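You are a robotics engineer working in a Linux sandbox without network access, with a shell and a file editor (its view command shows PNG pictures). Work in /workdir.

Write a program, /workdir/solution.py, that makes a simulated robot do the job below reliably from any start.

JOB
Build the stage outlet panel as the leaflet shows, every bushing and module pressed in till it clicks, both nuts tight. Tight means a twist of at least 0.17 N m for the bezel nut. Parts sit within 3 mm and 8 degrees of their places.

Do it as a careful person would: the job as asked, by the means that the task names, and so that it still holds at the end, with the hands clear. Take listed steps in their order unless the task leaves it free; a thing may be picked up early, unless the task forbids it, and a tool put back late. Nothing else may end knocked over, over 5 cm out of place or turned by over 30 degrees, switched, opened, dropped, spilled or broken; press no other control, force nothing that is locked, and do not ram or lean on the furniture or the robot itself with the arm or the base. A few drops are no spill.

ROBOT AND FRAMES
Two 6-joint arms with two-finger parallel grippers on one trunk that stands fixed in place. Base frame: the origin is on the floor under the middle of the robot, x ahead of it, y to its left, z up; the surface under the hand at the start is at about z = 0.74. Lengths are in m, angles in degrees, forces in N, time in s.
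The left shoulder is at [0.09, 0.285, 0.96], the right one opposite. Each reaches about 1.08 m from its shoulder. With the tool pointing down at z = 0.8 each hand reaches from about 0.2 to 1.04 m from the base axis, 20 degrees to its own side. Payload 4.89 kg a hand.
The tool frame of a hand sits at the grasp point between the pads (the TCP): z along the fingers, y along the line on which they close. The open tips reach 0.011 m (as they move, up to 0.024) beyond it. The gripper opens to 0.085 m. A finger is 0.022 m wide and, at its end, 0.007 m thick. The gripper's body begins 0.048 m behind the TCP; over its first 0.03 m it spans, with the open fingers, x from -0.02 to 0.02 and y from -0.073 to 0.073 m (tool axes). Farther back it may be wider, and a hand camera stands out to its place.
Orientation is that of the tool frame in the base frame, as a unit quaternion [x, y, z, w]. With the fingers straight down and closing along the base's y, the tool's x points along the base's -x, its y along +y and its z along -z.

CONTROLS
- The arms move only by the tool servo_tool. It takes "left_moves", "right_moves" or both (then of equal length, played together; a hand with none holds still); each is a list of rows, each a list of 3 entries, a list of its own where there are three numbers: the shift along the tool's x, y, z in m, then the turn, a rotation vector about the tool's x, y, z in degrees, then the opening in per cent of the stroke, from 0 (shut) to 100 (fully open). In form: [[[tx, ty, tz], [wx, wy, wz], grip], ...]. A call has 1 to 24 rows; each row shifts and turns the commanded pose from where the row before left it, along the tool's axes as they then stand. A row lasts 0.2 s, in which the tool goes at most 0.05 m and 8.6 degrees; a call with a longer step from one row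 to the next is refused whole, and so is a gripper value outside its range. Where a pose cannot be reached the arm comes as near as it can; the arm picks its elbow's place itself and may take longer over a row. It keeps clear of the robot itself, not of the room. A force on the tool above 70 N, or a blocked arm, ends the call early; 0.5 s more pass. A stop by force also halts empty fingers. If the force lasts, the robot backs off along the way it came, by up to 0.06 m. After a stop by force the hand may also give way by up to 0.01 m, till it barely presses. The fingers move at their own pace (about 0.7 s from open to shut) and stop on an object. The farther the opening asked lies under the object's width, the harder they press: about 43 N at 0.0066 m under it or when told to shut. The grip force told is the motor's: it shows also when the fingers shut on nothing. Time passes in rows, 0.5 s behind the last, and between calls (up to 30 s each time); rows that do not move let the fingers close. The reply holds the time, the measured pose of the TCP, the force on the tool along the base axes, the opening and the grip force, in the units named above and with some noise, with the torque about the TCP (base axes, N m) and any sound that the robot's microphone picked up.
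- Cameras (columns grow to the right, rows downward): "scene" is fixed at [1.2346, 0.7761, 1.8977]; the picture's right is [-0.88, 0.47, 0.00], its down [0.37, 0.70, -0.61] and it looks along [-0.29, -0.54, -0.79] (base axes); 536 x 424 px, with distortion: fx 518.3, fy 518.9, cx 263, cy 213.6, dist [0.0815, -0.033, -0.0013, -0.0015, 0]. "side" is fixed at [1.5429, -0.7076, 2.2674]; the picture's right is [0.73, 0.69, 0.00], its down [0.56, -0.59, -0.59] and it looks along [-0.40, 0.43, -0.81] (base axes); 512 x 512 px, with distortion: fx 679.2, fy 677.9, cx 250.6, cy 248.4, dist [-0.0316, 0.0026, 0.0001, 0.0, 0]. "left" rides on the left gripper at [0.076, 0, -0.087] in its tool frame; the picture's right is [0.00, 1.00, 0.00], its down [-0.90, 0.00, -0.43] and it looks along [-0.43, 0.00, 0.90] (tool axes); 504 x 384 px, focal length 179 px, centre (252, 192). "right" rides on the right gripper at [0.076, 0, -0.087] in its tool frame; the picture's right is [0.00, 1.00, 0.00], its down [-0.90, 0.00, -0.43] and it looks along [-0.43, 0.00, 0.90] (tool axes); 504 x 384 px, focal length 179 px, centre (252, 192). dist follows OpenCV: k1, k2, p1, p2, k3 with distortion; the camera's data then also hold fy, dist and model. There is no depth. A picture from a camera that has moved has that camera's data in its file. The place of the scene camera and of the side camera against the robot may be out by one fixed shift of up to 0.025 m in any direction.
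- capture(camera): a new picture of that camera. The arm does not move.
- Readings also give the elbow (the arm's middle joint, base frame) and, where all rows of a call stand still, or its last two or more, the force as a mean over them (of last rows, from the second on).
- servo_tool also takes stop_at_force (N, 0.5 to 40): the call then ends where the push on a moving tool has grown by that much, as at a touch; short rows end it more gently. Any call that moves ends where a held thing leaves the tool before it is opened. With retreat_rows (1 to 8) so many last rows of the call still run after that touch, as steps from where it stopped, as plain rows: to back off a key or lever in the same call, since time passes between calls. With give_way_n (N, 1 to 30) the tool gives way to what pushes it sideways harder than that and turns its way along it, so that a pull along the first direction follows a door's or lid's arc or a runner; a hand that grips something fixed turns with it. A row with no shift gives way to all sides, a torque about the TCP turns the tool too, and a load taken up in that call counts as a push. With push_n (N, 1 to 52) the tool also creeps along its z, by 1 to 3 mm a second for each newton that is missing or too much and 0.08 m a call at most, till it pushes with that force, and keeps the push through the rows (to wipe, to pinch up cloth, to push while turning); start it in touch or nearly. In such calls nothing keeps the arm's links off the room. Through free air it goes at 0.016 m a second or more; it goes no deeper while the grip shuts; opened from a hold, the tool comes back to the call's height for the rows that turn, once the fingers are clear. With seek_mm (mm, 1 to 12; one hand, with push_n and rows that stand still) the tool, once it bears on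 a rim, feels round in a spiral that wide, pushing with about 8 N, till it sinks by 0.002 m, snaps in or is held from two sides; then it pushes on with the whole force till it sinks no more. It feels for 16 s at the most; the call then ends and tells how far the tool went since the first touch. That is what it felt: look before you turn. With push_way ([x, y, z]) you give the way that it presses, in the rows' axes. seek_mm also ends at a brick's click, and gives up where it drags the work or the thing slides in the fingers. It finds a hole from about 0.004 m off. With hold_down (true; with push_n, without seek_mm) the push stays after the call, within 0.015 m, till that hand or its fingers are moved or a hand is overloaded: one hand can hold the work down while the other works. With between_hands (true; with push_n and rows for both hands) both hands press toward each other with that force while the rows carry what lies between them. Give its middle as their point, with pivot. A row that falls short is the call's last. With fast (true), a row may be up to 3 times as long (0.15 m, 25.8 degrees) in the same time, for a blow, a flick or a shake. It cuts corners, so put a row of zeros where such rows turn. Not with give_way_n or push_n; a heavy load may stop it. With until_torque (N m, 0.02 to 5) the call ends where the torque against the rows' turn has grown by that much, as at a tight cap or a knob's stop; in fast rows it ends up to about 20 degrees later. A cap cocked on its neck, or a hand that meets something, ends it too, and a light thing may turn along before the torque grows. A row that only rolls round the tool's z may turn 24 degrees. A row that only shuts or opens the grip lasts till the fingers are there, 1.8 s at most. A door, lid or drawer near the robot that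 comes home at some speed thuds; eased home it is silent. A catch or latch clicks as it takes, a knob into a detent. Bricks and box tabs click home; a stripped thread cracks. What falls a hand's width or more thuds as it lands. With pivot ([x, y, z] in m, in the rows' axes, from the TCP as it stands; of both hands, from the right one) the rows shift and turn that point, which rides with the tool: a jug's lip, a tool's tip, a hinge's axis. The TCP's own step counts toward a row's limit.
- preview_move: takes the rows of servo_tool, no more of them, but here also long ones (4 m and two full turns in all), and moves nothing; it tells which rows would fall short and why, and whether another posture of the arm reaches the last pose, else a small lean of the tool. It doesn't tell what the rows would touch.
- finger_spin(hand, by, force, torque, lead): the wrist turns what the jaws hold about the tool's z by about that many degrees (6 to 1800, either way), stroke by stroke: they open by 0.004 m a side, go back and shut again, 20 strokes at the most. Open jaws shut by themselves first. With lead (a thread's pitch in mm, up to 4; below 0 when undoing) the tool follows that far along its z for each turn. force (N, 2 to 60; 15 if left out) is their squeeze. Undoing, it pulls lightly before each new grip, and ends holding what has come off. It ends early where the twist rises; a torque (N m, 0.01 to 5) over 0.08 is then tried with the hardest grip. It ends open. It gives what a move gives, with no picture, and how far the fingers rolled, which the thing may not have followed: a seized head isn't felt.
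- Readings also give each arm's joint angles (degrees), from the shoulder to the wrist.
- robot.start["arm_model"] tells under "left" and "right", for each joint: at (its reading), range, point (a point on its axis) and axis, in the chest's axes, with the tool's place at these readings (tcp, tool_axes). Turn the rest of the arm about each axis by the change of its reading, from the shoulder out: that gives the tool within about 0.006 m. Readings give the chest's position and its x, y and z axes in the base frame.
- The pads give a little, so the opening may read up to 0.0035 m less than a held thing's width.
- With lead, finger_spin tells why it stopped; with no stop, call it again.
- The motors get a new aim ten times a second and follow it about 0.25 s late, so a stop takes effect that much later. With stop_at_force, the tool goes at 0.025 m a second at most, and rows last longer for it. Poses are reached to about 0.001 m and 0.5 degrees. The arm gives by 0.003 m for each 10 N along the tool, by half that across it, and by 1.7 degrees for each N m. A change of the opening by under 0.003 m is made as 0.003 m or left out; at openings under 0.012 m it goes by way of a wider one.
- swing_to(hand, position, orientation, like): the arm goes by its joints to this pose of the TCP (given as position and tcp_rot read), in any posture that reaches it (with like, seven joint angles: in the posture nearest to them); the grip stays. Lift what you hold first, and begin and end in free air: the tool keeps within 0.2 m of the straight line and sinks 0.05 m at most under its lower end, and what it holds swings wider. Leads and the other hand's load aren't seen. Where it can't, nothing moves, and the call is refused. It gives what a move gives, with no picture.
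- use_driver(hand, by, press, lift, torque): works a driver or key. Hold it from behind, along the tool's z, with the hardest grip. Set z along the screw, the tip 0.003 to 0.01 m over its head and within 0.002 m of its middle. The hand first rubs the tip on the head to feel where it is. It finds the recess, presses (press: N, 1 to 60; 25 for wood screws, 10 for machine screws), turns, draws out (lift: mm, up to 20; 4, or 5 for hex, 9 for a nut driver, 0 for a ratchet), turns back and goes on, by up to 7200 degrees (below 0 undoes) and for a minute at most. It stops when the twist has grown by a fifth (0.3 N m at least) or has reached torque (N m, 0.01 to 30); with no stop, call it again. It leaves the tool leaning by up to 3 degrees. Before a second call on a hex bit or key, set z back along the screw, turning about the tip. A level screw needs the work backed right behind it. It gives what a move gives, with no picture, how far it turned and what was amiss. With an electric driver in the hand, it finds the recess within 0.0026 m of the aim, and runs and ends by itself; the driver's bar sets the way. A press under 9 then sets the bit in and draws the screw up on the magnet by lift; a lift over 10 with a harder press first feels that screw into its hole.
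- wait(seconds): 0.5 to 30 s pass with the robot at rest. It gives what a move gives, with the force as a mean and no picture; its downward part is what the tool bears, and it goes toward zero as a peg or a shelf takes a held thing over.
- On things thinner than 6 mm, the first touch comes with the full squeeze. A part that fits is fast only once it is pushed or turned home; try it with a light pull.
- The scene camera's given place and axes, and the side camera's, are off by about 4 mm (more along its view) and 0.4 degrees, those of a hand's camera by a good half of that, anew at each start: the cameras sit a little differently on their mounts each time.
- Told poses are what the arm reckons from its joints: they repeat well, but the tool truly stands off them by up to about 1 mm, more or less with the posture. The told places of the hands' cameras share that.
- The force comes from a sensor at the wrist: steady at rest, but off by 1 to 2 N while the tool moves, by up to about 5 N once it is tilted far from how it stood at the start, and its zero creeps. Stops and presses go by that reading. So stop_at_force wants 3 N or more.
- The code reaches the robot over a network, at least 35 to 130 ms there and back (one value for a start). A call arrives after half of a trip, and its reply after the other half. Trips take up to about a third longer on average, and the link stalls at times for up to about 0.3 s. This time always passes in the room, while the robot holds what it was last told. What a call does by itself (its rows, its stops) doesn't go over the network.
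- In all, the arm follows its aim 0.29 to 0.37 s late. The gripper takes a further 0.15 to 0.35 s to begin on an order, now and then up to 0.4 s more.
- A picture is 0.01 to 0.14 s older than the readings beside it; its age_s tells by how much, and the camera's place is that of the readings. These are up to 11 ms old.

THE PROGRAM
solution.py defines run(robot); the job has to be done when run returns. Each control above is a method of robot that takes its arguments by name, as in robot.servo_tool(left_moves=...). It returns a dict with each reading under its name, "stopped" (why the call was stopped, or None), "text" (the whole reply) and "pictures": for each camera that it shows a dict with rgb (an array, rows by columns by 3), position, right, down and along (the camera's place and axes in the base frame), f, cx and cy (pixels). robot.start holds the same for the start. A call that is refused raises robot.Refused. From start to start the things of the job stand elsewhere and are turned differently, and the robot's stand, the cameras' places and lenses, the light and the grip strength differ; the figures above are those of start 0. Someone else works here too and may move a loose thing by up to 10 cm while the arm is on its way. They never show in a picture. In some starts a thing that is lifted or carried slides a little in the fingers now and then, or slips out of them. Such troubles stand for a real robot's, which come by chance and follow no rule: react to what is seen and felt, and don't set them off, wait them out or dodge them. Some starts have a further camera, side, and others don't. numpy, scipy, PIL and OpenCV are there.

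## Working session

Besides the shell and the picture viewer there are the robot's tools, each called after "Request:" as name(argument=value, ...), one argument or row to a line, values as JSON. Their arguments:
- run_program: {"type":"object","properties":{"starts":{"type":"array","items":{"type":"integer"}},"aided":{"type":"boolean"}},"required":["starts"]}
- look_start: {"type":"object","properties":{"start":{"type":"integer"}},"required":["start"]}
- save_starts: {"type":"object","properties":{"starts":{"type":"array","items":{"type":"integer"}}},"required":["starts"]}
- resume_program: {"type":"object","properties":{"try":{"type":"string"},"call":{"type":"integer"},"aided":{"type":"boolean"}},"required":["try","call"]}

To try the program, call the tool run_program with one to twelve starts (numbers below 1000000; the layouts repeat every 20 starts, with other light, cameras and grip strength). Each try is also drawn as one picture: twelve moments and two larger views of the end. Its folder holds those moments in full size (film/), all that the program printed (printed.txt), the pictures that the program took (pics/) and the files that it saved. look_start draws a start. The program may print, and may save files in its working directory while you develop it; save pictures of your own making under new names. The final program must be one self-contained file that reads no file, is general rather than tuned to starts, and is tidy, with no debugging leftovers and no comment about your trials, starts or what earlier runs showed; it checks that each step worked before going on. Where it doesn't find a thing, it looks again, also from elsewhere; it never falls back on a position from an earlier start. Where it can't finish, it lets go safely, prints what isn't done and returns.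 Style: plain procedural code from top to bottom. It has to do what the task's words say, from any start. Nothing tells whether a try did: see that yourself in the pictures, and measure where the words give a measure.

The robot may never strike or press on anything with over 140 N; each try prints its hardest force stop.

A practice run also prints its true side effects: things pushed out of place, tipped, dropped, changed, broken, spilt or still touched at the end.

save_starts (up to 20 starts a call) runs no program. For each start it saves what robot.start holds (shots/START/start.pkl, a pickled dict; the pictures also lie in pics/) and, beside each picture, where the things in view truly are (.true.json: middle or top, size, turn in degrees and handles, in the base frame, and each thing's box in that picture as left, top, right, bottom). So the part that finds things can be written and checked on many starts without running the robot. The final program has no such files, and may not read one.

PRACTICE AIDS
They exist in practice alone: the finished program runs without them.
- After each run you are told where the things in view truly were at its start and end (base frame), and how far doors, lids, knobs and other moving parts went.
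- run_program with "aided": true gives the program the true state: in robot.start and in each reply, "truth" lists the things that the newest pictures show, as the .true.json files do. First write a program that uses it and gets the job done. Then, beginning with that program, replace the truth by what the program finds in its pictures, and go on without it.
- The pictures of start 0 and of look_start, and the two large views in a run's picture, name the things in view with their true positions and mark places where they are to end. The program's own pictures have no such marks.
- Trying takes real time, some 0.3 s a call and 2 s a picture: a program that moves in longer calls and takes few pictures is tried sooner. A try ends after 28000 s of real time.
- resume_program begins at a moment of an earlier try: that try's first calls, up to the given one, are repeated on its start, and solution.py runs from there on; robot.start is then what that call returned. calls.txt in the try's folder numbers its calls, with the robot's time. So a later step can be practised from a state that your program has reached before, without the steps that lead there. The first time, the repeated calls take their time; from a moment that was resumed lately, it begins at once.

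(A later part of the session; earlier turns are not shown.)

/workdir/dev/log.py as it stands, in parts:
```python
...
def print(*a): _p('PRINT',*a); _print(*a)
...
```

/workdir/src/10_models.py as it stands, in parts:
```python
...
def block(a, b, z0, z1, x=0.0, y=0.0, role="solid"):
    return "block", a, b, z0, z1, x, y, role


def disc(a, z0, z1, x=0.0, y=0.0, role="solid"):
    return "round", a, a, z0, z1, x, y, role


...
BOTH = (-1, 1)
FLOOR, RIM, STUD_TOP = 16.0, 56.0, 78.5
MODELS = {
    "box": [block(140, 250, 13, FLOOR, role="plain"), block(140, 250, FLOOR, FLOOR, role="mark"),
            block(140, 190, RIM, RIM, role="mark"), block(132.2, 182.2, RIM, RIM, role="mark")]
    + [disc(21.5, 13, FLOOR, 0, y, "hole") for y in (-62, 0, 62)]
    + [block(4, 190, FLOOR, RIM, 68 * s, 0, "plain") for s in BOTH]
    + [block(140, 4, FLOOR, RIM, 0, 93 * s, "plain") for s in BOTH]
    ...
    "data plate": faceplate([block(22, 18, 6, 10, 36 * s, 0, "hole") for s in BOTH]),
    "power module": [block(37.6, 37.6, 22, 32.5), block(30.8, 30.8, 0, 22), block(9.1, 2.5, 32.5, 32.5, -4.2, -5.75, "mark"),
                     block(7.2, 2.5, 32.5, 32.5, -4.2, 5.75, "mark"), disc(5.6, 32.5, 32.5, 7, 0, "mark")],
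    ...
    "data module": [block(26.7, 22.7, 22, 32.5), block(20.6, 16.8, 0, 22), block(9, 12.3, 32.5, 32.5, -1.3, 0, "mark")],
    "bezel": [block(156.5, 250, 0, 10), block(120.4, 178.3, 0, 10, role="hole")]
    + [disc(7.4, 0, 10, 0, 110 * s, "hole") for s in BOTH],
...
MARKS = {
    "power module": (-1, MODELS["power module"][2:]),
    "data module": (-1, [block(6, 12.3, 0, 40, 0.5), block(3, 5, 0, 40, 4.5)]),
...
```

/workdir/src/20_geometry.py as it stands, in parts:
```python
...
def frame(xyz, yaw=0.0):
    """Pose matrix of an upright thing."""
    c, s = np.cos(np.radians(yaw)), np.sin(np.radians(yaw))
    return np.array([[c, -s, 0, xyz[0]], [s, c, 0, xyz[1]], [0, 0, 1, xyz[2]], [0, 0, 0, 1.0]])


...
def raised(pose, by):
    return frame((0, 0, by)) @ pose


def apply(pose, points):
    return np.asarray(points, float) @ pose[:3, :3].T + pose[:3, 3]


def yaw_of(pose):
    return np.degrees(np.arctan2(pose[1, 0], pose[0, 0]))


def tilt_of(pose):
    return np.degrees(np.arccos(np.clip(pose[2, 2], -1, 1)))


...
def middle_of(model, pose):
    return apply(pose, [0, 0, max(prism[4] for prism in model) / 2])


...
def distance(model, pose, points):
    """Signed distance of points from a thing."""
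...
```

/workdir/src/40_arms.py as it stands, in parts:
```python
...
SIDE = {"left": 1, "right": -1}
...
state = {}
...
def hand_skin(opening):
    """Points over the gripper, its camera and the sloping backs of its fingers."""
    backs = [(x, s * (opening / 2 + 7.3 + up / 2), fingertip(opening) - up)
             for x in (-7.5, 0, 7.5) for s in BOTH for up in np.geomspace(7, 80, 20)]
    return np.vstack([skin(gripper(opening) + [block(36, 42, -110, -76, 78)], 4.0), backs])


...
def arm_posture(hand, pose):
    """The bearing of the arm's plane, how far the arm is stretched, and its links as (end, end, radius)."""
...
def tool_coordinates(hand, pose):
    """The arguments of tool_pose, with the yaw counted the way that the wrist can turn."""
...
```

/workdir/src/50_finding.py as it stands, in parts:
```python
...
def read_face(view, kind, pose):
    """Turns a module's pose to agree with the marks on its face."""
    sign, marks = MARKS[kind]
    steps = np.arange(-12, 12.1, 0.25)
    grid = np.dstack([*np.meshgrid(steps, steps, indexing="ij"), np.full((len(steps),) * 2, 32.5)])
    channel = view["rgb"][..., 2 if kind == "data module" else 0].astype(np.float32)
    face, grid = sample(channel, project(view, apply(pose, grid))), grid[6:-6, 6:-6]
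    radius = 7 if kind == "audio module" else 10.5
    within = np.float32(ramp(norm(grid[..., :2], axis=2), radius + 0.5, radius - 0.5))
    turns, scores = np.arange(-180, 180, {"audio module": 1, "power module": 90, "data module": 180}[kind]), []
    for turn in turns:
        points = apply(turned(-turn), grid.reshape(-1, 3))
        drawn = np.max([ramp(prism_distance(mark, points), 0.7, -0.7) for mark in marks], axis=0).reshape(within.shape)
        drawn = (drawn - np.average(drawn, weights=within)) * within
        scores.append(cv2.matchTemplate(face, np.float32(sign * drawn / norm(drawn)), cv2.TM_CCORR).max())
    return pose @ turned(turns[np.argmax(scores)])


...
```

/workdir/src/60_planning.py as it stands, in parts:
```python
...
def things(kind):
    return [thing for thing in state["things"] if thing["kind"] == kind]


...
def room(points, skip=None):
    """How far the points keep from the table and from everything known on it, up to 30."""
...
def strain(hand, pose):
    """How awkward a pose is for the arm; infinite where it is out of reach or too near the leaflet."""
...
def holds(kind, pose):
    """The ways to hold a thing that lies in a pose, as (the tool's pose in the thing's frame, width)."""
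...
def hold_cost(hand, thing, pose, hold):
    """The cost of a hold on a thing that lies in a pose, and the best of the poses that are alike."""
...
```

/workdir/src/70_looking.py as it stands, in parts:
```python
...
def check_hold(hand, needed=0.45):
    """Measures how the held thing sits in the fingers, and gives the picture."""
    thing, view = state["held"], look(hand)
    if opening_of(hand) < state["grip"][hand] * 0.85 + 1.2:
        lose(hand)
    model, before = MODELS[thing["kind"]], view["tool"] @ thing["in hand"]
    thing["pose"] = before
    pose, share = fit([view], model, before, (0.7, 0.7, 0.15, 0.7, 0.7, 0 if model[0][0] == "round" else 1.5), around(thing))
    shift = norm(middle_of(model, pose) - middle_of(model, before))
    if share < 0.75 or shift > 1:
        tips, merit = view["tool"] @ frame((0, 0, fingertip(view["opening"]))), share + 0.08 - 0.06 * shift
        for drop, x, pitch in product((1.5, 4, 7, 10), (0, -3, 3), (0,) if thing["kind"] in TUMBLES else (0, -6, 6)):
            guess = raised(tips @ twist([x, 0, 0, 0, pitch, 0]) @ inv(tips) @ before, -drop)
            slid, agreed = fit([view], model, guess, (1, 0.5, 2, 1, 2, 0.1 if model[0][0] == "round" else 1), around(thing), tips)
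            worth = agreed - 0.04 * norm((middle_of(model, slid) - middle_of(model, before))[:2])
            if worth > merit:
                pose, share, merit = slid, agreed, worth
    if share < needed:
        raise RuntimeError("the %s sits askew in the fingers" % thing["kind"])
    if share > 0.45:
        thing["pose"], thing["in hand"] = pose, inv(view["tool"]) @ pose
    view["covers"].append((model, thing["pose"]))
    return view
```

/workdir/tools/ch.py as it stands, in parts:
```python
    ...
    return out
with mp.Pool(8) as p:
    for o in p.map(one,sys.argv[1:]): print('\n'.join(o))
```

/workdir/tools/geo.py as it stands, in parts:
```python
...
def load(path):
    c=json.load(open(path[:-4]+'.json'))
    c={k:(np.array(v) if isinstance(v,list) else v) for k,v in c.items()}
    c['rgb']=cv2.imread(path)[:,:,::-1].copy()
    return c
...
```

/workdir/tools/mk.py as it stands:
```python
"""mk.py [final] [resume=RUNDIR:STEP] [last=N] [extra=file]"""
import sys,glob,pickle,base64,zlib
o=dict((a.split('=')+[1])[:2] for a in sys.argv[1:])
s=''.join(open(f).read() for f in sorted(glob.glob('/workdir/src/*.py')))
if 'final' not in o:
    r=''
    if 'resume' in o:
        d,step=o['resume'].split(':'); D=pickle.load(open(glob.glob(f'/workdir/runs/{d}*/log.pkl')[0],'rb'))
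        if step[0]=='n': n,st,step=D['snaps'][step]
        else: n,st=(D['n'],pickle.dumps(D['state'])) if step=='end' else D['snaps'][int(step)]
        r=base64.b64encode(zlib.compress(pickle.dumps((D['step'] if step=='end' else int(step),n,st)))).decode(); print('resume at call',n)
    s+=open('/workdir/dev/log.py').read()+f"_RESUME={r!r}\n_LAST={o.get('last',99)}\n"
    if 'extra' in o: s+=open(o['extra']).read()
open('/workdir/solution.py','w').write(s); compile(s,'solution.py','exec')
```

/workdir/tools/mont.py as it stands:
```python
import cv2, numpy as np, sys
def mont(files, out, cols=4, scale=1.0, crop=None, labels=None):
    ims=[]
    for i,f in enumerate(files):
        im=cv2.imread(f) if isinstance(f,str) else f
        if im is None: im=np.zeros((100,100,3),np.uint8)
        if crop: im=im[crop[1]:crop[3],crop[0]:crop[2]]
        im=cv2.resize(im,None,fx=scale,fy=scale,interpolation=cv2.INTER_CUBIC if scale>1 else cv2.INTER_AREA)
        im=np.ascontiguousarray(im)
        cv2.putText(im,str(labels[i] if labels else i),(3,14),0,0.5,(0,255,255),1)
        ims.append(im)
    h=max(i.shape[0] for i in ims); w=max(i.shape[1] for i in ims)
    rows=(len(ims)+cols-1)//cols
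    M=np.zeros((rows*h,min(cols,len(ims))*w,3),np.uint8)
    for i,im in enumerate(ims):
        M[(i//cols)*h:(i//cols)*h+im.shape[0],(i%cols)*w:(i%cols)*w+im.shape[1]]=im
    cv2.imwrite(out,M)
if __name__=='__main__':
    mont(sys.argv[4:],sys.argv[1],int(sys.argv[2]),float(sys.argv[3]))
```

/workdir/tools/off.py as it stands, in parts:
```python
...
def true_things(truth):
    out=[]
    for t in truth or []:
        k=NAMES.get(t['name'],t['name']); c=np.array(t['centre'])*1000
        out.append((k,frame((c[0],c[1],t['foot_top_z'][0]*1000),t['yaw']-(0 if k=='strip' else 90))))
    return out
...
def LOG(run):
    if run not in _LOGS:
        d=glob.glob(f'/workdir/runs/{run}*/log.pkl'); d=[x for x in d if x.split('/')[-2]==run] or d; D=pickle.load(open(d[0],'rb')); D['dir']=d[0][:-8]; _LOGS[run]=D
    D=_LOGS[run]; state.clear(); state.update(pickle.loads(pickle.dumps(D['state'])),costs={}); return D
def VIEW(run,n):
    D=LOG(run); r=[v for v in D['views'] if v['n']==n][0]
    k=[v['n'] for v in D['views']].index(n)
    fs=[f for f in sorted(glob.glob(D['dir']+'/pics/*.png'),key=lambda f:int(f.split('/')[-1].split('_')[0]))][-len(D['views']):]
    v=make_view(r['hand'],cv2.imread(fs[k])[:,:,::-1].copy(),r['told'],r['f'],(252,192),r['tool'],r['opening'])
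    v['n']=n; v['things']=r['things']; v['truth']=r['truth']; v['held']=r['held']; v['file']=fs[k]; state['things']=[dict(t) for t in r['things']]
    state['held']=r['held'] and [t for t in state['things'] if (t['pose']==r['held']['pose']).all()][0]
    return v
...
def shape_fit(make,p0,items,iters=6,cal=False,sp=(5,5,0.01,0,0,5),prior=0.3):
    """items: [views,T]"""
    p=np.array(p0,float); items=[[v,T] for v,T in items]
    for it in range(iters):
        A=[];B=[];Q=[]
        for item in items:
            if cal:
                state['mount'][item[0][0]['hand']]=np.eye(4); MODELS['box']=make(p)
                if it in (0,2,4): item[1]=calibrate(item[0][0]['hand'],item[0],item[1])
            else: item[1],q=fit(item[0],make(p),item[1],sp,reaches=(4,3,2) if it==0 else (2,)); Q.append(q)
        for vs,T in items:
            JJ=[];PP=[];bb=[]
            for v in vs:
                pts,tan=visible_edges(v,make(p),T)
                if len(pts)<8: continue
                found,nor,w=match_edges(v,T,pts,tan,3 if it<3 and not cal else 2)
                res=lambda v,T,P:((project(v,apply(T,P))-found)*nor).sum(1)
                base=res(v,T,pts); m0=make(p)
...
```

View /workdir/v/a.png

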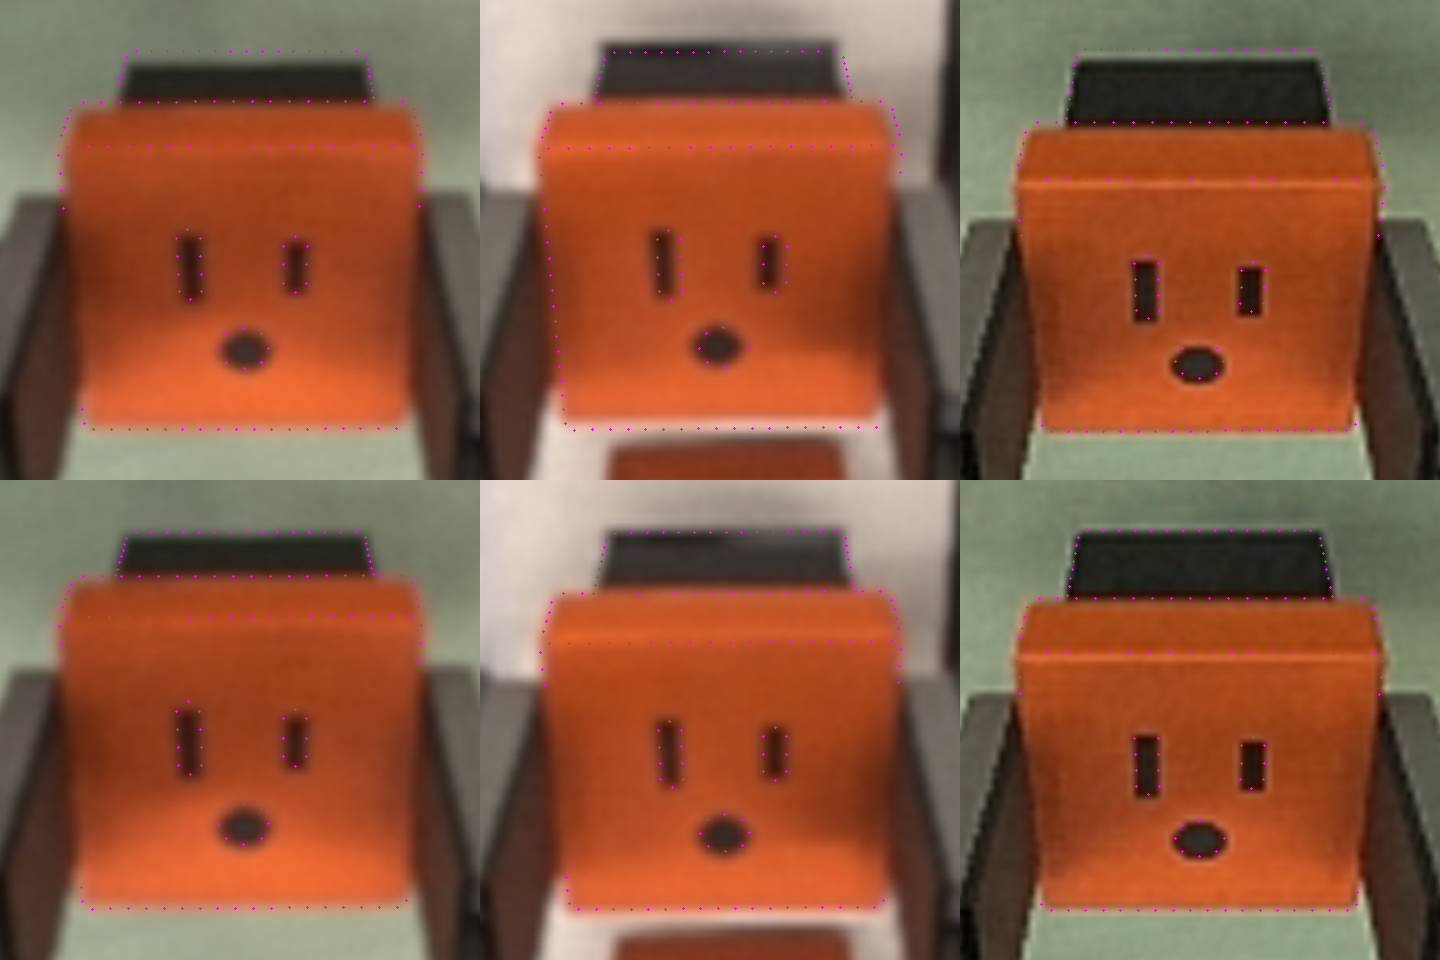

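```bash
cd /workdir && python3 - <<'EOF'
import json,glob
seen={}
for f in glob.glob('shots/0/pics/*.true.json')+glob.glob('shots/1/pics/*.true.json'):
    d=json.load(open(f)); d=d if isinstance(d,list) else d.get('things',d)
    for t in d: seen.setdefault(t['name'],t)
for k,t in seen.items(): print(k,t.get('size'),t.get('foot_top_z'))
EOF
sed -i 's/,sp,reaches=(4,3,2) if it==0 else (2,)); Q/,sp); Q/' tools/off.py
cat > /tmp/a.py <<'EOF'
exec(open('/workdir/tools/off.py').read())
def items_for(kind):
    items=[]
    for s in (1,2,4,5,6):
        run=f'012_start{s}'; D=LOG(run)
        for r in D['views']:
            if r['held'] and r['held']['kind']==kind:
                v=VIEW(run,r['n']); T=v['tool']@state['held']['in hand']
                if T[2,3]<760: items.append([[v],T])
    return items
def power(p): return [block(p[0],p[0],p[1],p[2]),block(p[3],p[3],p[4],p[1]),block(9.1,2.5,p[5],p[5],-4.2,-5.75,'mark'),block(7.2,2.5,p[5],p[5],-4.2,5.75,'mark'),disc(5.6,p[5],p[5],7,0,'mark')]
shape_fit(power,[37.6,22,32.5,30.8,0,32.6],items_for('power module'))
def data(p): return [block(p[0],p[6],p[1],p[2]),block(p[3],p[7],p[4],p[1]),block(9,12.3,p[5],p[5],-1.3,0,'mark')]
shape_fit(data,[26.7,22,32.5,20.6,0,32.6,22.7,16.8],items_for('data module'))
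def audio(p): return [disc(p[0],p[1],p[2]),disc(p[3],p[4],p[1]),disc(18.7,p[5],p[5],role='mark')]
shape_fit(audio,[24.5,22,32.5,18.3,0,33],items_for('audio module'))
EOF
python3 /tmp/a.py
```

```text
barrier strip [0.13, 0.003, 0.039] [0.746, 0.785]
power faceplate [0.06, 0.14, 0.023] [0.74, 0.763]
audio faceplate [0.06, 0.14, 0.023] [0.74, 0.763]
data faceplate [0.06, 0.14, 0.023] [0.74, 0.763]
panel bezel [0.25, 0.156, 0.01] [0.74, 0.75]
cable bushing [0.03, 0.03, 0.018] [0.74, 0.758]
power module [0.038, 0.038, 0.033] [0.74, 0.773]
audio module [0.025, 0.025, 0.033] [0.74, 0.773]
data module [0.023, 0.027, 0.033] [0.74, 0.773]
[37.52 23.19 32.6  30.38  2.8  33.54] q [0.98 1.   0.95 0.98 0.98 0.88 1.   0.99 0.99]
[27.21 22.02 31.77 19.74  0.93 32.68 22.53 16.7 ] q [0.82 0.96 0.94 0.94 0.86 0.95 0.95 0.98]
[24.54 20.39 31.73 18.27  0.53 32.46] q [0.94 0.9  0.95 0.96 0.98 1.   0.98 0.96 0.95 0.92 0.96 0.96 0.97 0.98 0.91 0.87 0.91]
```

```bash
cd /workdir && cat > /tmp/a.py <<'EOF'
exec(open('/workdir/tools/off.py').read())
def items_for(kind):
    items=[]
    for s in (1,2,4,5,6):
        run=f'012_start{s}'; D=LOG(run); V=D['views']
        for i,r in enumerate(V):
            if r['held'] and r['held']['kind']==kind:
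                v=VIEW(run,r['n']); T=v['tool']@state['held']['in hand']
                if T[2,3]<760:
                    items.append([[v],T])
                    tt=[p for k,p in true_things(V[i-1]['truth']) if k==kind]; tt=min(tt,key=lambda p:norm(p[:3,3]-T[:3,3]))
                    items.append([[VIEW(run,V[i-1]['n']),VIEW(run,V[i-2]['n'])],frame((*T[:2,3],state['table']),yaw_of(T))])
    return items
def power(p): return [block(p[0],p[0],p[1],p[2]),block(p[3],p[3],0,p[1]),block(9.1,2.5,p[4],p[4],-4.2,-5.75,'mark'),block(7.2,2.5,p[4],p[4],-4.2,5.75,'mark'),disc(5.6,p[4],p[4],7,0,'mark')]
shape_fit(power,[37.6,22,32.5,30.8,32.6],items_for('power module'))
shape_fit(power,[37.6,22,32.5,30.8,32.6],items_for('power module')[1::2])
it=items_for('power module'); z0=[i[1][2,3] for i in it]
p,it=shape_fit(lambda p:power([38,*p]),[22,32.5,30.8,32.6],it,sp=(5,5,3,0,0,5)); print(np.array([i[1][2,3] for i in it])-z0)
def data(p): return [block(p[0],p[5],p[1],p[2]),block(p[3],p[6],0,p[1]),block(9,12.3,p[4],p[4],-1.3,0,'mark')]
shape_fit(data,[26.7,22,32.5,20.6,32.6,22.7,16.8],items_for('data module'))
def audio(p): return [disc(p[0],p[1],p[2]),disc(p[3],0,p[1]),disc(18.7,p[4],p[4],role='mark')]
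shape_fit(audio,[24.5,22,32.5,18.3,33],items_for('audio module'))
EOF
python3 /tmp/a.py
```

```text
[37.77 22.38 32.   30.34 32.83] q [0.92 0.82 0.93 0.92 0.83 0.89 0.87 0.94 0.87 0.86 0.75 0.98 0.98 0.94 0.85 0.87 0.87 0.91]
[37.65 22.77 32.37 30.27 33.16] q [0.88 0.93 0.9  0.94 0.85 0.94 0.94 0.94 0.92]
[20.64 29.94 30.61 30.87] q [0.98 0.91 0.98 0.97 0.94 0.92 0.98 0.99 0.98 0.91 0.88 0.97 1.   0.93 0.99 0.97 0.98 0.97]
[3.03 2.56 2.08 1.88 2.28 2.13 2.09 2.38 1.31 1.62 0.68 2.   2.5  2.04 1.73 2.35 1.31 2.61]
[26.93 22.74 32.6  17.66 33.36 22.76 16.8 ] q [0.85 0.89 0.95 0.96 0.9  0.92 0.92 0.93 0.87 0.96 0.92 0.93 0.94 0.97 0.95 0.96]
[24.29 21.15 32.38 17.5  33.16] q [0.9  0.89 0.93 0.87 0.94 0.93 0.96 0.98 0.99 0.94 0.99 0.89 0.98 0.96 0.96 0.84 0.94 0.82 0.86 0.81 0.94 0.88 0.95 0.85 0.97 0.89 0.96 0.79 0.91 0.83 0.87 0.86 0.9
 0.93]
```

```bash
cd /workdir && python3 - <<'EOF'
s=open('/tmp/a.py').read().split('def power')[0]
s+='''
def power(p): return [block(p[0],p[0],p[1],p[2]),block(p[3],p[3],p[5],p[1]),block(9.1,2.5,p[4],p[4],-4.2,-5.75,'mark'),block(7.2,2.5,p[4],p[4],-4.2,5.75,'mark'),disc(5.6,p[4],p[4],7,0,'mark')]
shape_fit(power,[37.6,22,32.5,30.8,32.6,2],items_for('power module'))
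def data(p): return [block(p[0],p[5],p[1],p[2]),block(p[6]+4,p[6],p[3],p[1]),block(9,12.3,p[4],p[4],-1.3,0,'mark')]
shape_fit(data,[26.7,22,32.5,2,32.6,22.7,16.8],items_for('data module'))
def audio(p): return [disc(p[0],p[1],p[2]),disc(p[3],p[5],p[1]),disc(18.7,p[4],p[4],role='mark')]
shape_fit(audio,[24.5,22,32.5,18.3,33,2],items_for('audio module'))
'''
open('/tmp/b.py','w').write(s)
EOF
python3 /tmp/b.py
```

```text
[37.59 22.96 32.48 30.48 33.36  2.57] q [0.95 0.95 0.99 0.99 0.95 0.97 0.98 1.   0.98 0.89 0.88 0.99 1.   0.99 0.98 1.   0.99 0.98]
[26.93 22.88 32.69  2.64 33.47 22.75 16.53] q [0.84 0.94 0.94 0.96 0.91 0.92 0.91 0.93 0.85 0.96 0.93 0.94 0.93 0.97 0.96 0.96]
[24.2  21.7  32.87 18.06 33.68  2.2 ] q [0.92 0.86 0.92 0.84 0.97 0.94 0.91 0.97 0.98 0.93 1.   0.9  0.98 0.97 0.97 0.9  0.97 0.92 0.89 0.92 0.97 0.94 0.96 0.92 0.99 0.91 0.98 0.85 0.92 0.9  0.88 0.9  0.9
 0.98]
```

```bash
cd /workdir && python3 - <<'EOF'
s=open('/tmp/a.py').read().split('def power')[0]
s+='''
shape_fit(lambda p:[disc(p[0],p[1],p[2]),disc(p[3],p[4],p[1]),disc(p[5],p[4],p[2],role='hole')],[30,8,18,20,1,14.3],items_for('bushing'))
shape_fit(lambda p:[disc(p[0],p[1],p[2]),disc(12,0,p[1],role='plain'),disc(p[3],0,p[2],role='hole')],[22.2,6,15,5.7],items_for('nut'))
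'''
open('/tmp/b.py','w').write(s)
EOF
python3 /tmp/b.py
python3 - <<'EOF'
import re
p='/workdir/src/10_models.py'; s=open(p).read()
a=s.index('    "power module": [block(37.6'); b=s.index('    "bezel": [block(156.5')
s=s[:a]+'''    "power module": [block(37.6, 37.6, 22.8, FACE), block(30.5, 30.5, 2.5, 22.8), block(26, 26, 0, 2.5, role="plain"),
                     block(9.1, 2.5, 33.3, 33.3, -4.2, -5.75, "mark"), block(7.2, 2.5, 33.3, 33.3, -4.2, 5.75, "mark"),
                     disc(5.6, 33.3, 33.3, 7, 0, "mark")],
    "audio module": [disc(24.3, 22, FACE), disc(18.2, 2.3, 22), disc(14, 0, 2.3, role="plain"),
                     disc(18.7, 33.3, 33.3, role="mark")],
    "data module": [block(26.8, 22.7, 22.8, FACE), block(20.6, 16.6, 2.5, 22.8), block(16, 12, 0, 2.5, role="plain"),
                    block(9, 12.3, 33.3, 33.3, -1.3, 0, "mark")],
'''+s[b:]
s=s.replace('FLOOR, RIM, STUD_TOP = 16.0, 56.0, 78.5','FLOOR, RIM, STUD_TOP, FACE = 16.0, 56.0, 78.5, 32.5').replace('MODELS["power module"][2:])','MODELS["power module"][3:])')
open(p,'w').write(s)
p='/workdir/src/50_finding.py'; s=open(p).read()
s=s.replace('np.full((len(steps),) * 2, 32.5)','np.full((len(steps),) * 2, FACE)'); open(p,'w').write(s)
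p='/workdir/src/70_looking.py'; s=open(p).read()
s=s.replace('''            worth = agreed - 0.04 * norm((middle_of(model, slid) - middle_of(model, before))[:2])
''','''            aside, tilt = (middle_of(model, slid) - middle_of(model, before))[:2], tilt_of(inv(before) @ slid)
            worth = agreed - 0.04 * norm(aside) - 0.02 * min(tilt, 4)
'''); open(p,'w').write(s)
EOF
sed -i 's/mp.Pool(8)/mp.Pool(2)/' tools/ch.py; python3 tools/ch.py 012_start{1,2,3,4,5,6}
```

```text
[29.76  8.66 18.31 19.7   1.29 14.37] q [0.85 0.87 0.9  0.3  0.89 0.86 0.9  0.27 0.92 0.92 0.97 0.32 0.85 0.82 0.94 0.29 0.84 0.88 0.89 0.32 0.74 0.78 0.86 0.26 0.88 0.9  0.85 0.41 0.8  0.9  0.8  0.32 0.8
 0.79 0.77 0.21 0.82 0.9  0.87 0.26 0.87 0.87 0.83 0.49 0.94 0.93 0.95 0.34 0.84 0.91 0.88 0.36 0.86 0.91 0.85 0.43 0.79 0.85 0.84 0.27]
012_start1 264 audio module s0 0.88 sh 1.9 s1 0.92 d [ 0.22 -0.06 -3.27] rot [ 0.13  0.19 -0.  ] 0.4s TE [-0.55 -0.04  1.14] tilt 0
012_start1 480 nut s0 0.38 sh 0.1 s1 0.36 d [0. 0. 0.] rot [-0.  0. -0.] 0.1s 
012_start1 483 nut s0 0.36 sh 0.1 s1 0.38 d [0. 0. 0.] rot [0. 0. 0.] 0.3s 
012_start2 370 power module s0 0.70 sh 0.9 s1 0.91 d [-0.09  0.06  0.42] rot [-0.11 -3.97  0.18] 1.0s TE [ 0.17 -1.94 -0.6 ] tilt 1
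012_start3 163 data plate s0 0.53 sh 0.9 s1 0.86 d [-0.37 -0.31 -6.72] rot [ 0.3  -0.01 -0.12] 2.3s TE [ 0.29 -0.02  0.95] tilt 0
012_start3 165 data plate s0 0.53 sh 0.5 s1 0.87 d [ 0.7   0.23 -6.89] rot [ 0.17  0.65 -0.17] 2.2s TE [0.1  0.55 1.14] tilt 1

012_start5 266 audio module s0 0.97 sh 1.3 s1 0.97 d [-1.31  0.02 -0.03] rot [ 0.13 -0.21  0.  ] 0.2s TE [ 0.7   0.27 -0.66] tilt 0
012_start6 199 power plate s0 0.45 sh 1.2 s1 0.85 d [ 0.18  0.17 -3.64] rot [-0.13 -0.03  0.07] 3.8s TE [-0.18 -0.46  1.79] tilt 0
012_start6 201 power plate s0 0.46 sh 0.4 s1 0.89 d [ 1.02  0.37 -3.52] rot [0.1  0.89 0.23] 3.8s TE [ 0.53 -0.08  1.48] tilt 1Traceback (most recent call last):
  File "/tmp/b.py", line 16, in <module>
    shape_fit(lambda p:[disc(p[0],p[1],p[2]),disc(12,0,p[1],role='plain'),disc(p[3],0,p[2],role='hole')],[22.2,6,15,5.7],items_for('nut'))
                                                                                                                         ~~~~~~~~~^^^^^^^
  File "/tmp/b.py", line 11, in items_for
    tt=[p for k,p in true_things(V[i-1]['truth']) if k==kind]; tt=min(tt,key=lambda p:norm(p[:3,3]-T[:3,3]))
                                                                  ~~~^^^^^^^^^^^^^^^^^^^^^^^^^^^^^^^^^^^^^^^
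ValueError: min() iterable argument is empty
```

```bash
cd /workdir && python3 tools/mk.py
```

```text
(no output)
```

Request:
run_program(
  starts=[7,1],
  aided=true,
)

```text
start 7: the program ran to its end; ended at 520 s after 247 calls; force stops 0; side effects: none; picture: runs/016_start7/film.png
truly, at the start (base frame, m): barrier strip middle [0.935, -0.275, 0.765], turned 90.0 degrees; barrier strip middle [0.895, -0.275, 0.765], turned 90.0 degrees; power faceplate middle [0.956, 0.297, 0.751], turned 92.0 degrees; audio faceplate middle [0.923, 0.426, 0.751], turned 95.0 degrees; data faceplate middle [1.013, 0.134, 0.751], turned 76.0 degrees; panel bezel middle [0.752, -0.301, 0.745], turned 86.0 degrees; cable bushing middle [0.681, -0.071, 0.749], turned 109.0 degrees; cable bushing middle [0.779, -0.044, 0.749], turned 88.0 degrees; cable bushing middle [0.71, 0.007, 0.749], turned 108.0 degrees; power module middle [0.828, 0.209, 0.756], turned 73.0 degrees; power module middle [0.685, 0.193, 0.756], turned 122.0 degrees; audio module middle [0.853, 0.146, 0.756], turned 92.0 degrees; audio module middle [0.842, 0.336, 0.756], turned 88.0 degrees; audio module middle [0.834, 0.286, 0.756], turned 112.0 degrees; audio module middle [0.721, 0.326, 0.756], turned 60.0 degrees; data module middle [0.784, 0.298, 0.756], turned 108.0 degrees
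truly, at the end (base frame, m): barrier strip middle [0.865, -0.031, 0.775], turned 0.0 degrees; barrier strip middle [0.865, 0.031, 0.776], turned 0.0 degrees; power faceplate middle [0.745, 0.4, 0.751], turned 90.0 degrees; audio faceplate middle [0.923, 0.426, 0.751], turned 95.0 degrees; data faceplate middle [1.013, 0.134, 0.751], turned 76.0 degrees; panel bezel middle [0.752, -0.301, 0.745], turned 86.0 degrees; cable bushing middle [0.865, -0.062, 0.757], turned 17.0 degrees; cable bushing middle [0.865, 0.0, 0.757], turned 148.0 degrees; cable bushing middle [0.865, 0.062, 0.757], turned 25.0 degrees; power module middle [0.828, 0.209, 0.756], turned 73.0 degrees; power module middle [0.685, 0.193, 0.756], turned 122.0 degrees; audio module middle [0.853, 0.146, 0.756], turned 92.0 degrees; audio module middle [0.842, 0.336, 0.756], turned 88.0 degrees; audio module middle [0.834, 0.286, 0.756], turned 112.0 degrees; audio module middle [0.721, 0.326, 0.756], turned 60.0 degrees; data module middle [0.784, 0.298, 0.756], turned 108.0 degrees
Trying again: the bushing is not where it was.
Trying again: there is no hold on the data plate.
Trying again: there is no hold on the data plate.
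Trying again: there is no hold on the data plate.
Trying again: there is no hold on the data plate.
Trying again: there is no hold on the data plate.
cut at step 6

start 1: the program ran to its end; ended at 1096 s after 568 calls; force stops 0; side effects: none; picture: runs/016_start1/film.png
truly, at the start (base frame, m): barrier strip middle [0.935, -0.275, 0.765], turned 90.0 degrees; barrier strip middle [0.895, -0.275, 0.765], turned 90.0 degrees; power faceplate middle [1.003, 0.29, 0.751], turned 73.0 degrees; audio faceplate middle [0.872, 0.422, 0.751], turned 88.0 degrees; data faceplate middle [0.906, 0.192, 0.751], turned 89.0 degrees; panel bezel middle [0.745, -0.349, 0.745], turned 95.0 degrees; cable bushing middle [0.858, -0.181, 0.749], turned 104.0 degrees; cable bushing middle [0.732, -0.088, 0.749], turned 65.0 degrees; cable bushing middle [0.707, 0.063, 0.749], turned 62.0 degrees; power module middle [0.769, 0.127, 0.756], turned 90.0 degrees; power module middle [0.759, 0.194, 0.756], turned 83.0 degrees; audio module middle [0.815, 0.297, 0.756], turned 120.0 degrees; audio module middle [0.756, 0.303, 0.756], turned 77.0 degrees; audio module middle [0.702, 0.259, 0.756], turned 76.0 degrees; audio module middle [0.747, 0.245, 0.756], turned 97.0 degrees; data module middle [0.642, 0.287, 0.756], turned 59.0 degrees
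truly, at the end (base frame, m): barrier strip middle [0.864, -0.031, 0.776], turned 0.0 degrees; barrier strip middle [0.865, 0.031, 0.775], turned 0.0 degrees; power faceplate middle [0.865, -0.062, 0.801], turned 90.0 degrees; audio faceplate middle [0.866, 0.001, 0.801], turned 90.0 degrees; data faceplate middle [0.865, 0.062, 0.801], turned 90.0 degrees; panel bezel middle [0.745, -0.349, 0.745], turned 95.0 degrees; cable bushing middle [0.865, -0.062, 0.757], turned -166.0 degrees; cable bushing middle [0.865, 0.0, 0.757], turned 3.0 degrees; cable bushing middle [0.865, 0.062, 0.757], turned 137.0 degrees; power module middle [0.769, 0.127, 0.756], turned 90.0 degrees; power module middle [0.759, 0.194, 0.756], turned 83.0 degrees; audio module middle [0.902, -0.014, 0.795], turned 90.0 degrees; audio module middle [0.83, -0.014, 0.795], turned 90.0 degrees; audio module middle [0.83, 0.015, 0.795], turned 90.0 degrees; audio module middle [0.902, 0.015, 0.795], turned 89.0 degrees; data module middle [0.901, 0.062, 0.795], turned 90.0 degrees
Trying again: the audio plate slipped out of the fingers.
solution.py:674: RuntimeWarning: invalid value encountered in divide
  scores.append(cv2.matchTemplate(face, np.float32(sign * drawn / norm(drawn)), cv2.TM_CCORR).max())
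Not done: power module, power module, bezel, nut, nut, tightening the nuts.
```

```bash
cd /workdir && python3 - <<'EOF'
p='/workdir/src/10_models.py'; s=open(p).read()
s=s.replace('16.0, 56.0, 78.5, 32.5','16.0, 56.0, 78.5, 33.3').replace('22.8, FACE)','22.8, 32.5)').replace('22, FACE)','22, 32.5)').replace('33.3, 33.3','FACE, FACE')
open(p,'w').write(s)
EOF
grep -n FACE src/*.py | cut -c1-170
cat > /tmp/a.py <<'EOF'
exec(open('/workdir/tools/off.py').read())
D=LOG('016_start7'); state.update(pickle.loads(D['snaps'][6][1]))
t=things('data plate')[0]; print(t['pose'][:3,3],yaw_of(t['pose']))
goal=things('box')[0]['pose']@frame((0,62,RIM-6))
for h in holds(t['kind'],t['pose']):
    for hand in SIDE:
        at=t['pose']@h[0]
        s=strain(hand,at)
        if arm_posture(hand,at)[1]<815:
            pts=apply(raised(at,3),hand_skin(h[1]+5))
            print(hand,h[1],tool_coordinates(hand,at).round(0),'stretch %.0f'%arm_posture(hand,at)[1],'strain %.1f %.1f'%(s,strain(hand,raised(at,93))),'room %.1f'%room(pts,t),'low %.1f'%(pts[:,2].min()-state['table']),'c %.1f goal %.1f'%(hold_cost(hand,t,t['pose'],h)[0],hold_cost(hand,t,goal,h)[0]))
EOF
python3 /tmp/a.py
```

```text
src/10_models.py:19:FLOOR, RIM, STUD_TOP, FACE = 16.0, 56.0, 78.5, 33.3
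src/10_models.py:35:                     block(9.1, 2.5, FACE, FACE, -4.2, -5.75, "mark"), block(7.2, 2.5, FACE, FACE, -4.2, 5.75, "mark"),
src/10_models.py:36:                     disc(5.6, FACE, FACE, 7, 0, "mark")],
src/10_models.py:38:                     disc(18.7, FACE, FACE, role="mark")],
src/10_models.py:40:                    block(9, 12.3, FACE, FACE, -1.3, 0, "mark")],
src/50_finding.py:157:    grid = np.dstack([*np.meshgrid(steps, steps, indexing="ij"), np.full((len(steps),) * 2, FACE)])
[1013.15  134.57  740.  ] -14.42766935544946
left 40 [1009.  136.  777.  -14.   21.   -5.] stretch 798 strain inf inf room 15.2 low 15.2 c inf goal 1.5
left 40 [1006.  136.  777.  -14.   29.   -7.] stretch 770 strain inf 1.8 room 15.1 low 15.1 c inf goal 2.3
left 40 [1003.  137.  776.  -14.   37.   -9.] stretch 748 strain inf 0.1 room 14.5 low 15.1 c inf goal 3.8
left 40 [1001.  138.  775.  -14.   45.  -11.] stretch 733 strain inf 0.0 room 2.0 low 15.0 c inf goal inf
left 40 [1009.  136.  777.  166.   21.   -5.] stretch 798 strain inf inf room 15.2 low 15.2 c inf goal 2.4
left 40 [1006.  136.  777.  166.   29.   -7.] stretch 770 strain inf inf room 15.1 low 15.1 c inf goal 3.2
left 40 [1003.  137.  776.  166.   37.   -9.] stretch 748 strain inf inf room 14.5 low 15.1 c inf goal 4.7
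left 40 [1001.  138.  775.  166.   45.  -11.] stretch 733 strain inf inf room 6.0 low 15.0 c inf goal inf
left 60 [959. 148. 762. -14.   8.  -2.] stretch 797 strain inf inf room -1.8 low 6.2 c inf goal inf
left 60 [959. 149. 763. -14.  15.  -4.] stretch 769 strain 3.2 1.0 room -1.9 low 6.2 c inf goal inf
left 60 [957. 149. 764. -14.  21.  -5.] stretch 744 strain 1.4 0.0 room -1.9 low 6.2 c inf goal inf
left 60 [955. 150. 764. -14.  29.  -7.] stretch 717 strain 0.6 0.0 room -1.9 low 6.1 c inf goal inf
left 60 [952. 150. 764. -14.  37.  -9.] stretch 696 strain 0.6 0.0 room -4.8 low 6.0 c inf goal inf
left 60 [950. 151. 763. -14.  45. -11.] stretch 682 strain 1.1 0.0 room -8.1 low 5.9 c inf goal inf
left 60 [959. 148. 762. 166.   8.  -2.] stretch 797 strain inf inf room -1.8 low 6.2 c inf goal inf
left 60 [959. 149. 763. 166.  15.  -4.] stretch 769 strain inf inf room -1.9 low 6.2 c inf goal inf
left 60 [957. 149. 764. 166.  21.  -5.] stretch 744 strain inf inf room -1.9 low 6.2 c inf goal inf
left 60 [955. 150. 764. 166.  29.  -7.] stretch 717 strain inf inf room -1.9 low 6.1 c inf goal inf
left 60 [952. 150. 764. 166.  37.  -9.] stretch 696 strain inf inf room -1.6 low 6.0 c inf goal inf
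left 60 [950. 151. 763. 166.  45. -11.] stretch 682 strain inf inf room -1.8 low 5.9 c inf goal inf
left 60 [1059.  123.  764.  -14.   37.   -9.] stretch 807 strain inf inf room 6.0 low 6.0 c inf goal inf
left 60 [1056.  123.  763.  -14.   45.  -11.] stretch 792 strain inf inf room 1.0 low 5.9 c inf goal inf
left 60 [1059.  123.  764.  166.   37.   -9.] stretch 807 strain inf inf room 6.0 low 6.0 c inf goal inf
left 60 [1056.  123.  763.  166.   45.  -11.] stretch 792 strain inf inf room 5.9 low 5.9 c inf goal inf
```

```bash
cd /workdir && cat >> /tmp/a.py <<'EOF'
print()
for h in holds(t['kind'],t['pose']):
    at=t['pose']@h[0]; b,st,links=arm_posture('left',at)
    if st<830 and h[1]==40:
        L=things('leaflet')[0]
        points = np.linspace([link[0] for link in links], [link[1] for link in links], 20)
        gaps = distance(MODELS["leaflet"], L["pose"], points.reshape(-1, 3)).reshape(20, -1)-[l[2] for l in links]
        print(tool_coordinates('left',at).round(0),round(st),gaps.min(0).round(0),[np.round(l[1]) for l in links])
print(L['pose'], apply(L['pose'],[[0,210,0],[-305,210,0]]))
EOF
python3 /tmp/a.py | tail -16; python3 - <<'EOF'
import json,glob
for f in glob.glob('/workdir/shots/7/pics/*.true.json'):
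    d=json.load(open(f)); d=d if isinstance(d,list) else d.get('things',d)
    print(f,[t['name'] for t in d if 'module' not in t['name']])
EOF
```

```text
[1011.  135.  776.  -14.   15.   -4.] 824 [-26. -31. 102. 269. 269.] [array([460., 220., 973.]), array([480., 357., 973.]), array([875., 298., 984.]), array([855., 165., 984.]), array([ 950.,  151., 1010.])]
[1009.  136.  777.  -14.   21.   -5.] 798 [ -4.  -9. 111. 237. 237.] [array([ 451.,  223., 1050.]), array([ 471.,  360., 1050.]), array([849., 304., 964.]), array([830., 172., 964.]), array([ 922.,  158., 1001.])]
[1006.  136.  777.  -14.   29.   -7.] 770 [ 29.  24. 119. 201. 201.] [array([ 443.,  226., 1084.]), array([ 463.,  363., 1084.]), array([822., 311., 936.]), array([803., 179., 936.]), array([889., 166., 986.])]
[1003.  137.  776.  -14.   37.   -9.] 748 [ 41.  36. 121. 166. 166.] [array([ 440.,  228., 1095.]), array([ 459.,  365., 1095.]), array([799., 318., 906.]), array([781., 185., 906.]), array([859., 174., 967.])]
[1001.  138.  775.  -14.   45.  -11.] 733 [ 39.  34. 120. 133. 133.] [array([ 442.,  230., 1093.]), array([ 460.,  366., 1093.]), array([781., 323., 872.]), array([763., 190., 872.]), array([832., 181., 943.])]
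[1011.  135.  776.  166.   15.   -4.] 824 [-26. -31. 102. 269. 269.] [array([460., 220., 973.]), array([480., 357., 973.]), array([875., 298., 984.]), array([855., 165., 984.]), array([ 950.,  151., 1010.])]
[1009.  136.  777.  166.   21.   -5.] 798 [ -4.  -9. 111. 237. 237.] [array([ 451.,  223., 1050.]), array([ 471.,  360., 1050.]), array([849., 304., 964.]), array([830., 172., 964.]), array([ 922.,  158., 1001.])]
[1006.  136.  777.  166.   29.   -7.] 770 [ 29.  24. 119. 201. 201.] [array([ 443.,  226., 1084.]), array([ 463.,  363., 1084.]), array([822., 311., 936.]), array([803., 179., 936.]), array([889., 166., 986.])]
[1003.  137.  776.  166.   37.   -9.] 748 [ 41.  36. 121. 166. 166.] [array([ 440.,  228., 1095.]), array([ 459.,  365., 1095.]), array([799., 318., 906.]), array([781., 185., 906.]), array([859., 174., 967.])]
[1001.  138.  775.  166.   45.  -11.] 733 [ 39.  34. 120. 133. 133.] [array([ 442.,  230., 1093.]), array([ 460.,  366., 1093.]), array([781., 323., 872.]), array([763., 190., 872.]), array([832., 181., 943.])]
[[  0.5    0.     0.87 630.  ]
 [  0.     1.     0.    -2.  ]
 [ -0.87   0.     0.5  745.  ]
 [  0.     0.     0.     1.  ]] [[ 630.    208.    745.  ]
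 [ 477.5   208.   1009.14]]
/workdir/shots/7/pics/000_side.true.json ['barrier strip', 'barrier strip', 'power faceplate', 'audio faceplate', 'data faceplate', 'panel bezel', 'cable bushing', 'cable bushing', 'cable bushing']
/workdir/shots/7/pics/000_scene.true.json ['barrier strip', 'barrier strip', 'power faceplate', 'audio faceplate', 'data faceplate', 'panel bezel', 'cable bushing', 'cable bushing', 'cable bushing']
/workdir/shots/7/pics/000_right.true.json ['barrier strip', 'barrier strip', 'power faceplate', 'audio faceplate', 'data faceplate', 'panel bezel', 'cable bushing', 'cable bushing', 'cable bushing']
/workdir/shots/7/pics/000_left.true.json ['barrier strip', 'barrier strip', 'power faceplate', 'audio faceplate', 'data faceplate', 'panel bezel', 'cable bushing', 'cable bushing', 'cable bushing']
```

View /workdir/runs/016_start7/film.png

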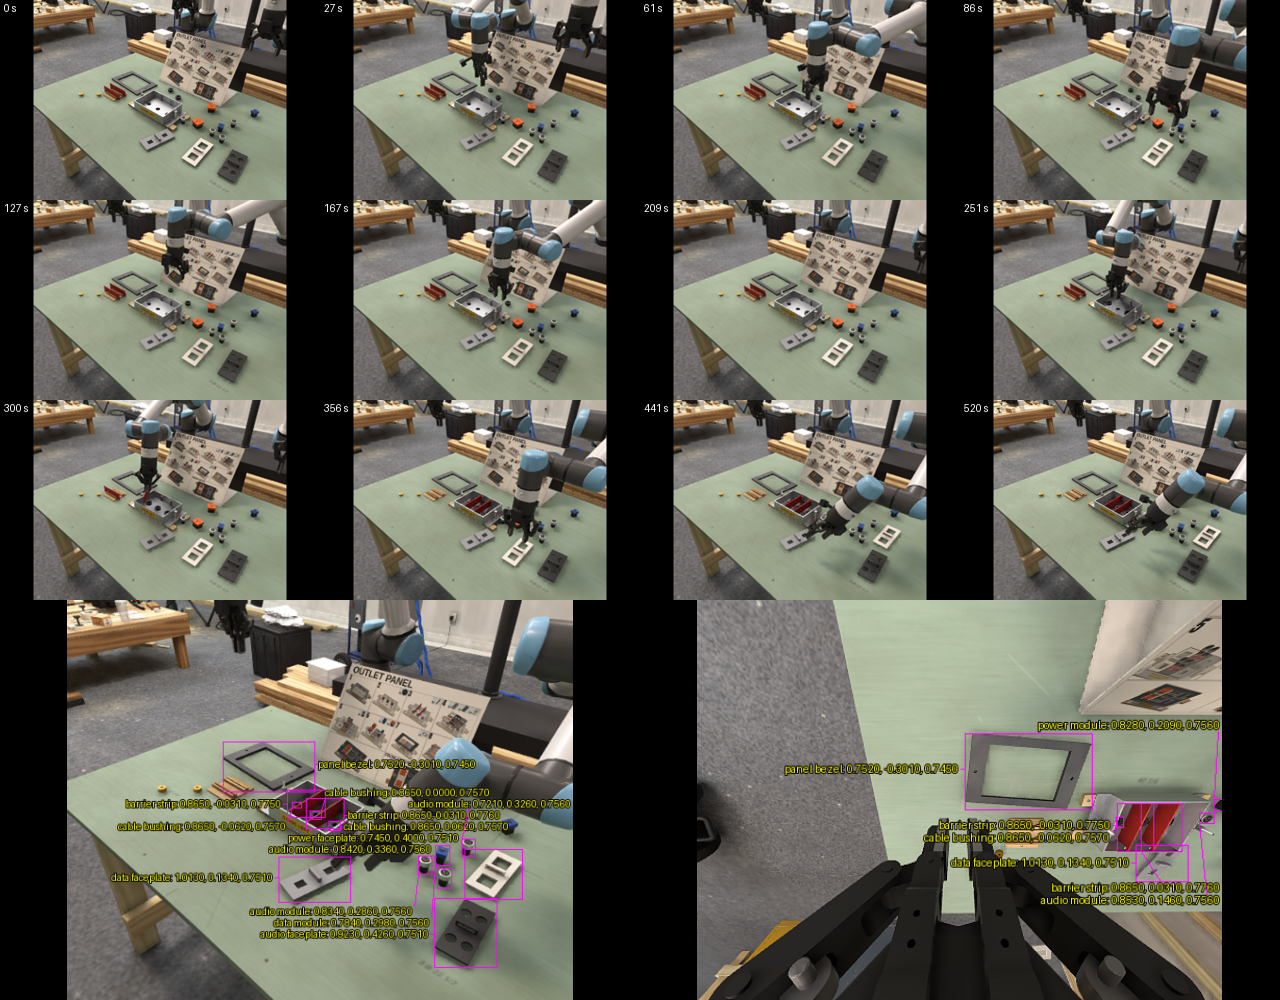

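```bash
cd /workdir && ls runs | tr '\n' ' '; ls runs/001_start0 runs/016_start7; grep -il "block" runs/*/log.txt runs/*/printed.txt runs/*/calls.txt | head; grep -n "gap <" src_v1/*.py dev/*.py | cut -c1-200
```

```text
002_start7 003_start0 004_start0 005_start0 006_start0 007_start0 008_start11 008_start14 008_start17 008_start2 008_start5 008_start9 009_start0 010_start0 011_start0 012_start1 012_start10 012_start2 012_start3 012_start4 012_start5 012_start6 012_start7 012_start8 012_start9 013_start0 014_start0 015_start0 016_start1 016_start7 runs/016_start7:
calls.txt
film
film.png
log.pkl
log.txt
pics
printed.txt
solution.py
runs/004_start0/printed.txt
src_v1/60_planning.py:45:    return np.inf if gap < 42 else 2 * ramp(stretch, 760, 808) + 3 * ramp(gap, 90, 42) + ramp(turn, 60, 165)
src_v1/60_planning.py:76:            cost += np.inf if gap < 1 else 4 * ramp(gap, 4, 1)
src_v1/70_steps.py:296:        if gap < 1.6:ls: cannot access 'runs/001_start0': No such file or directory
```

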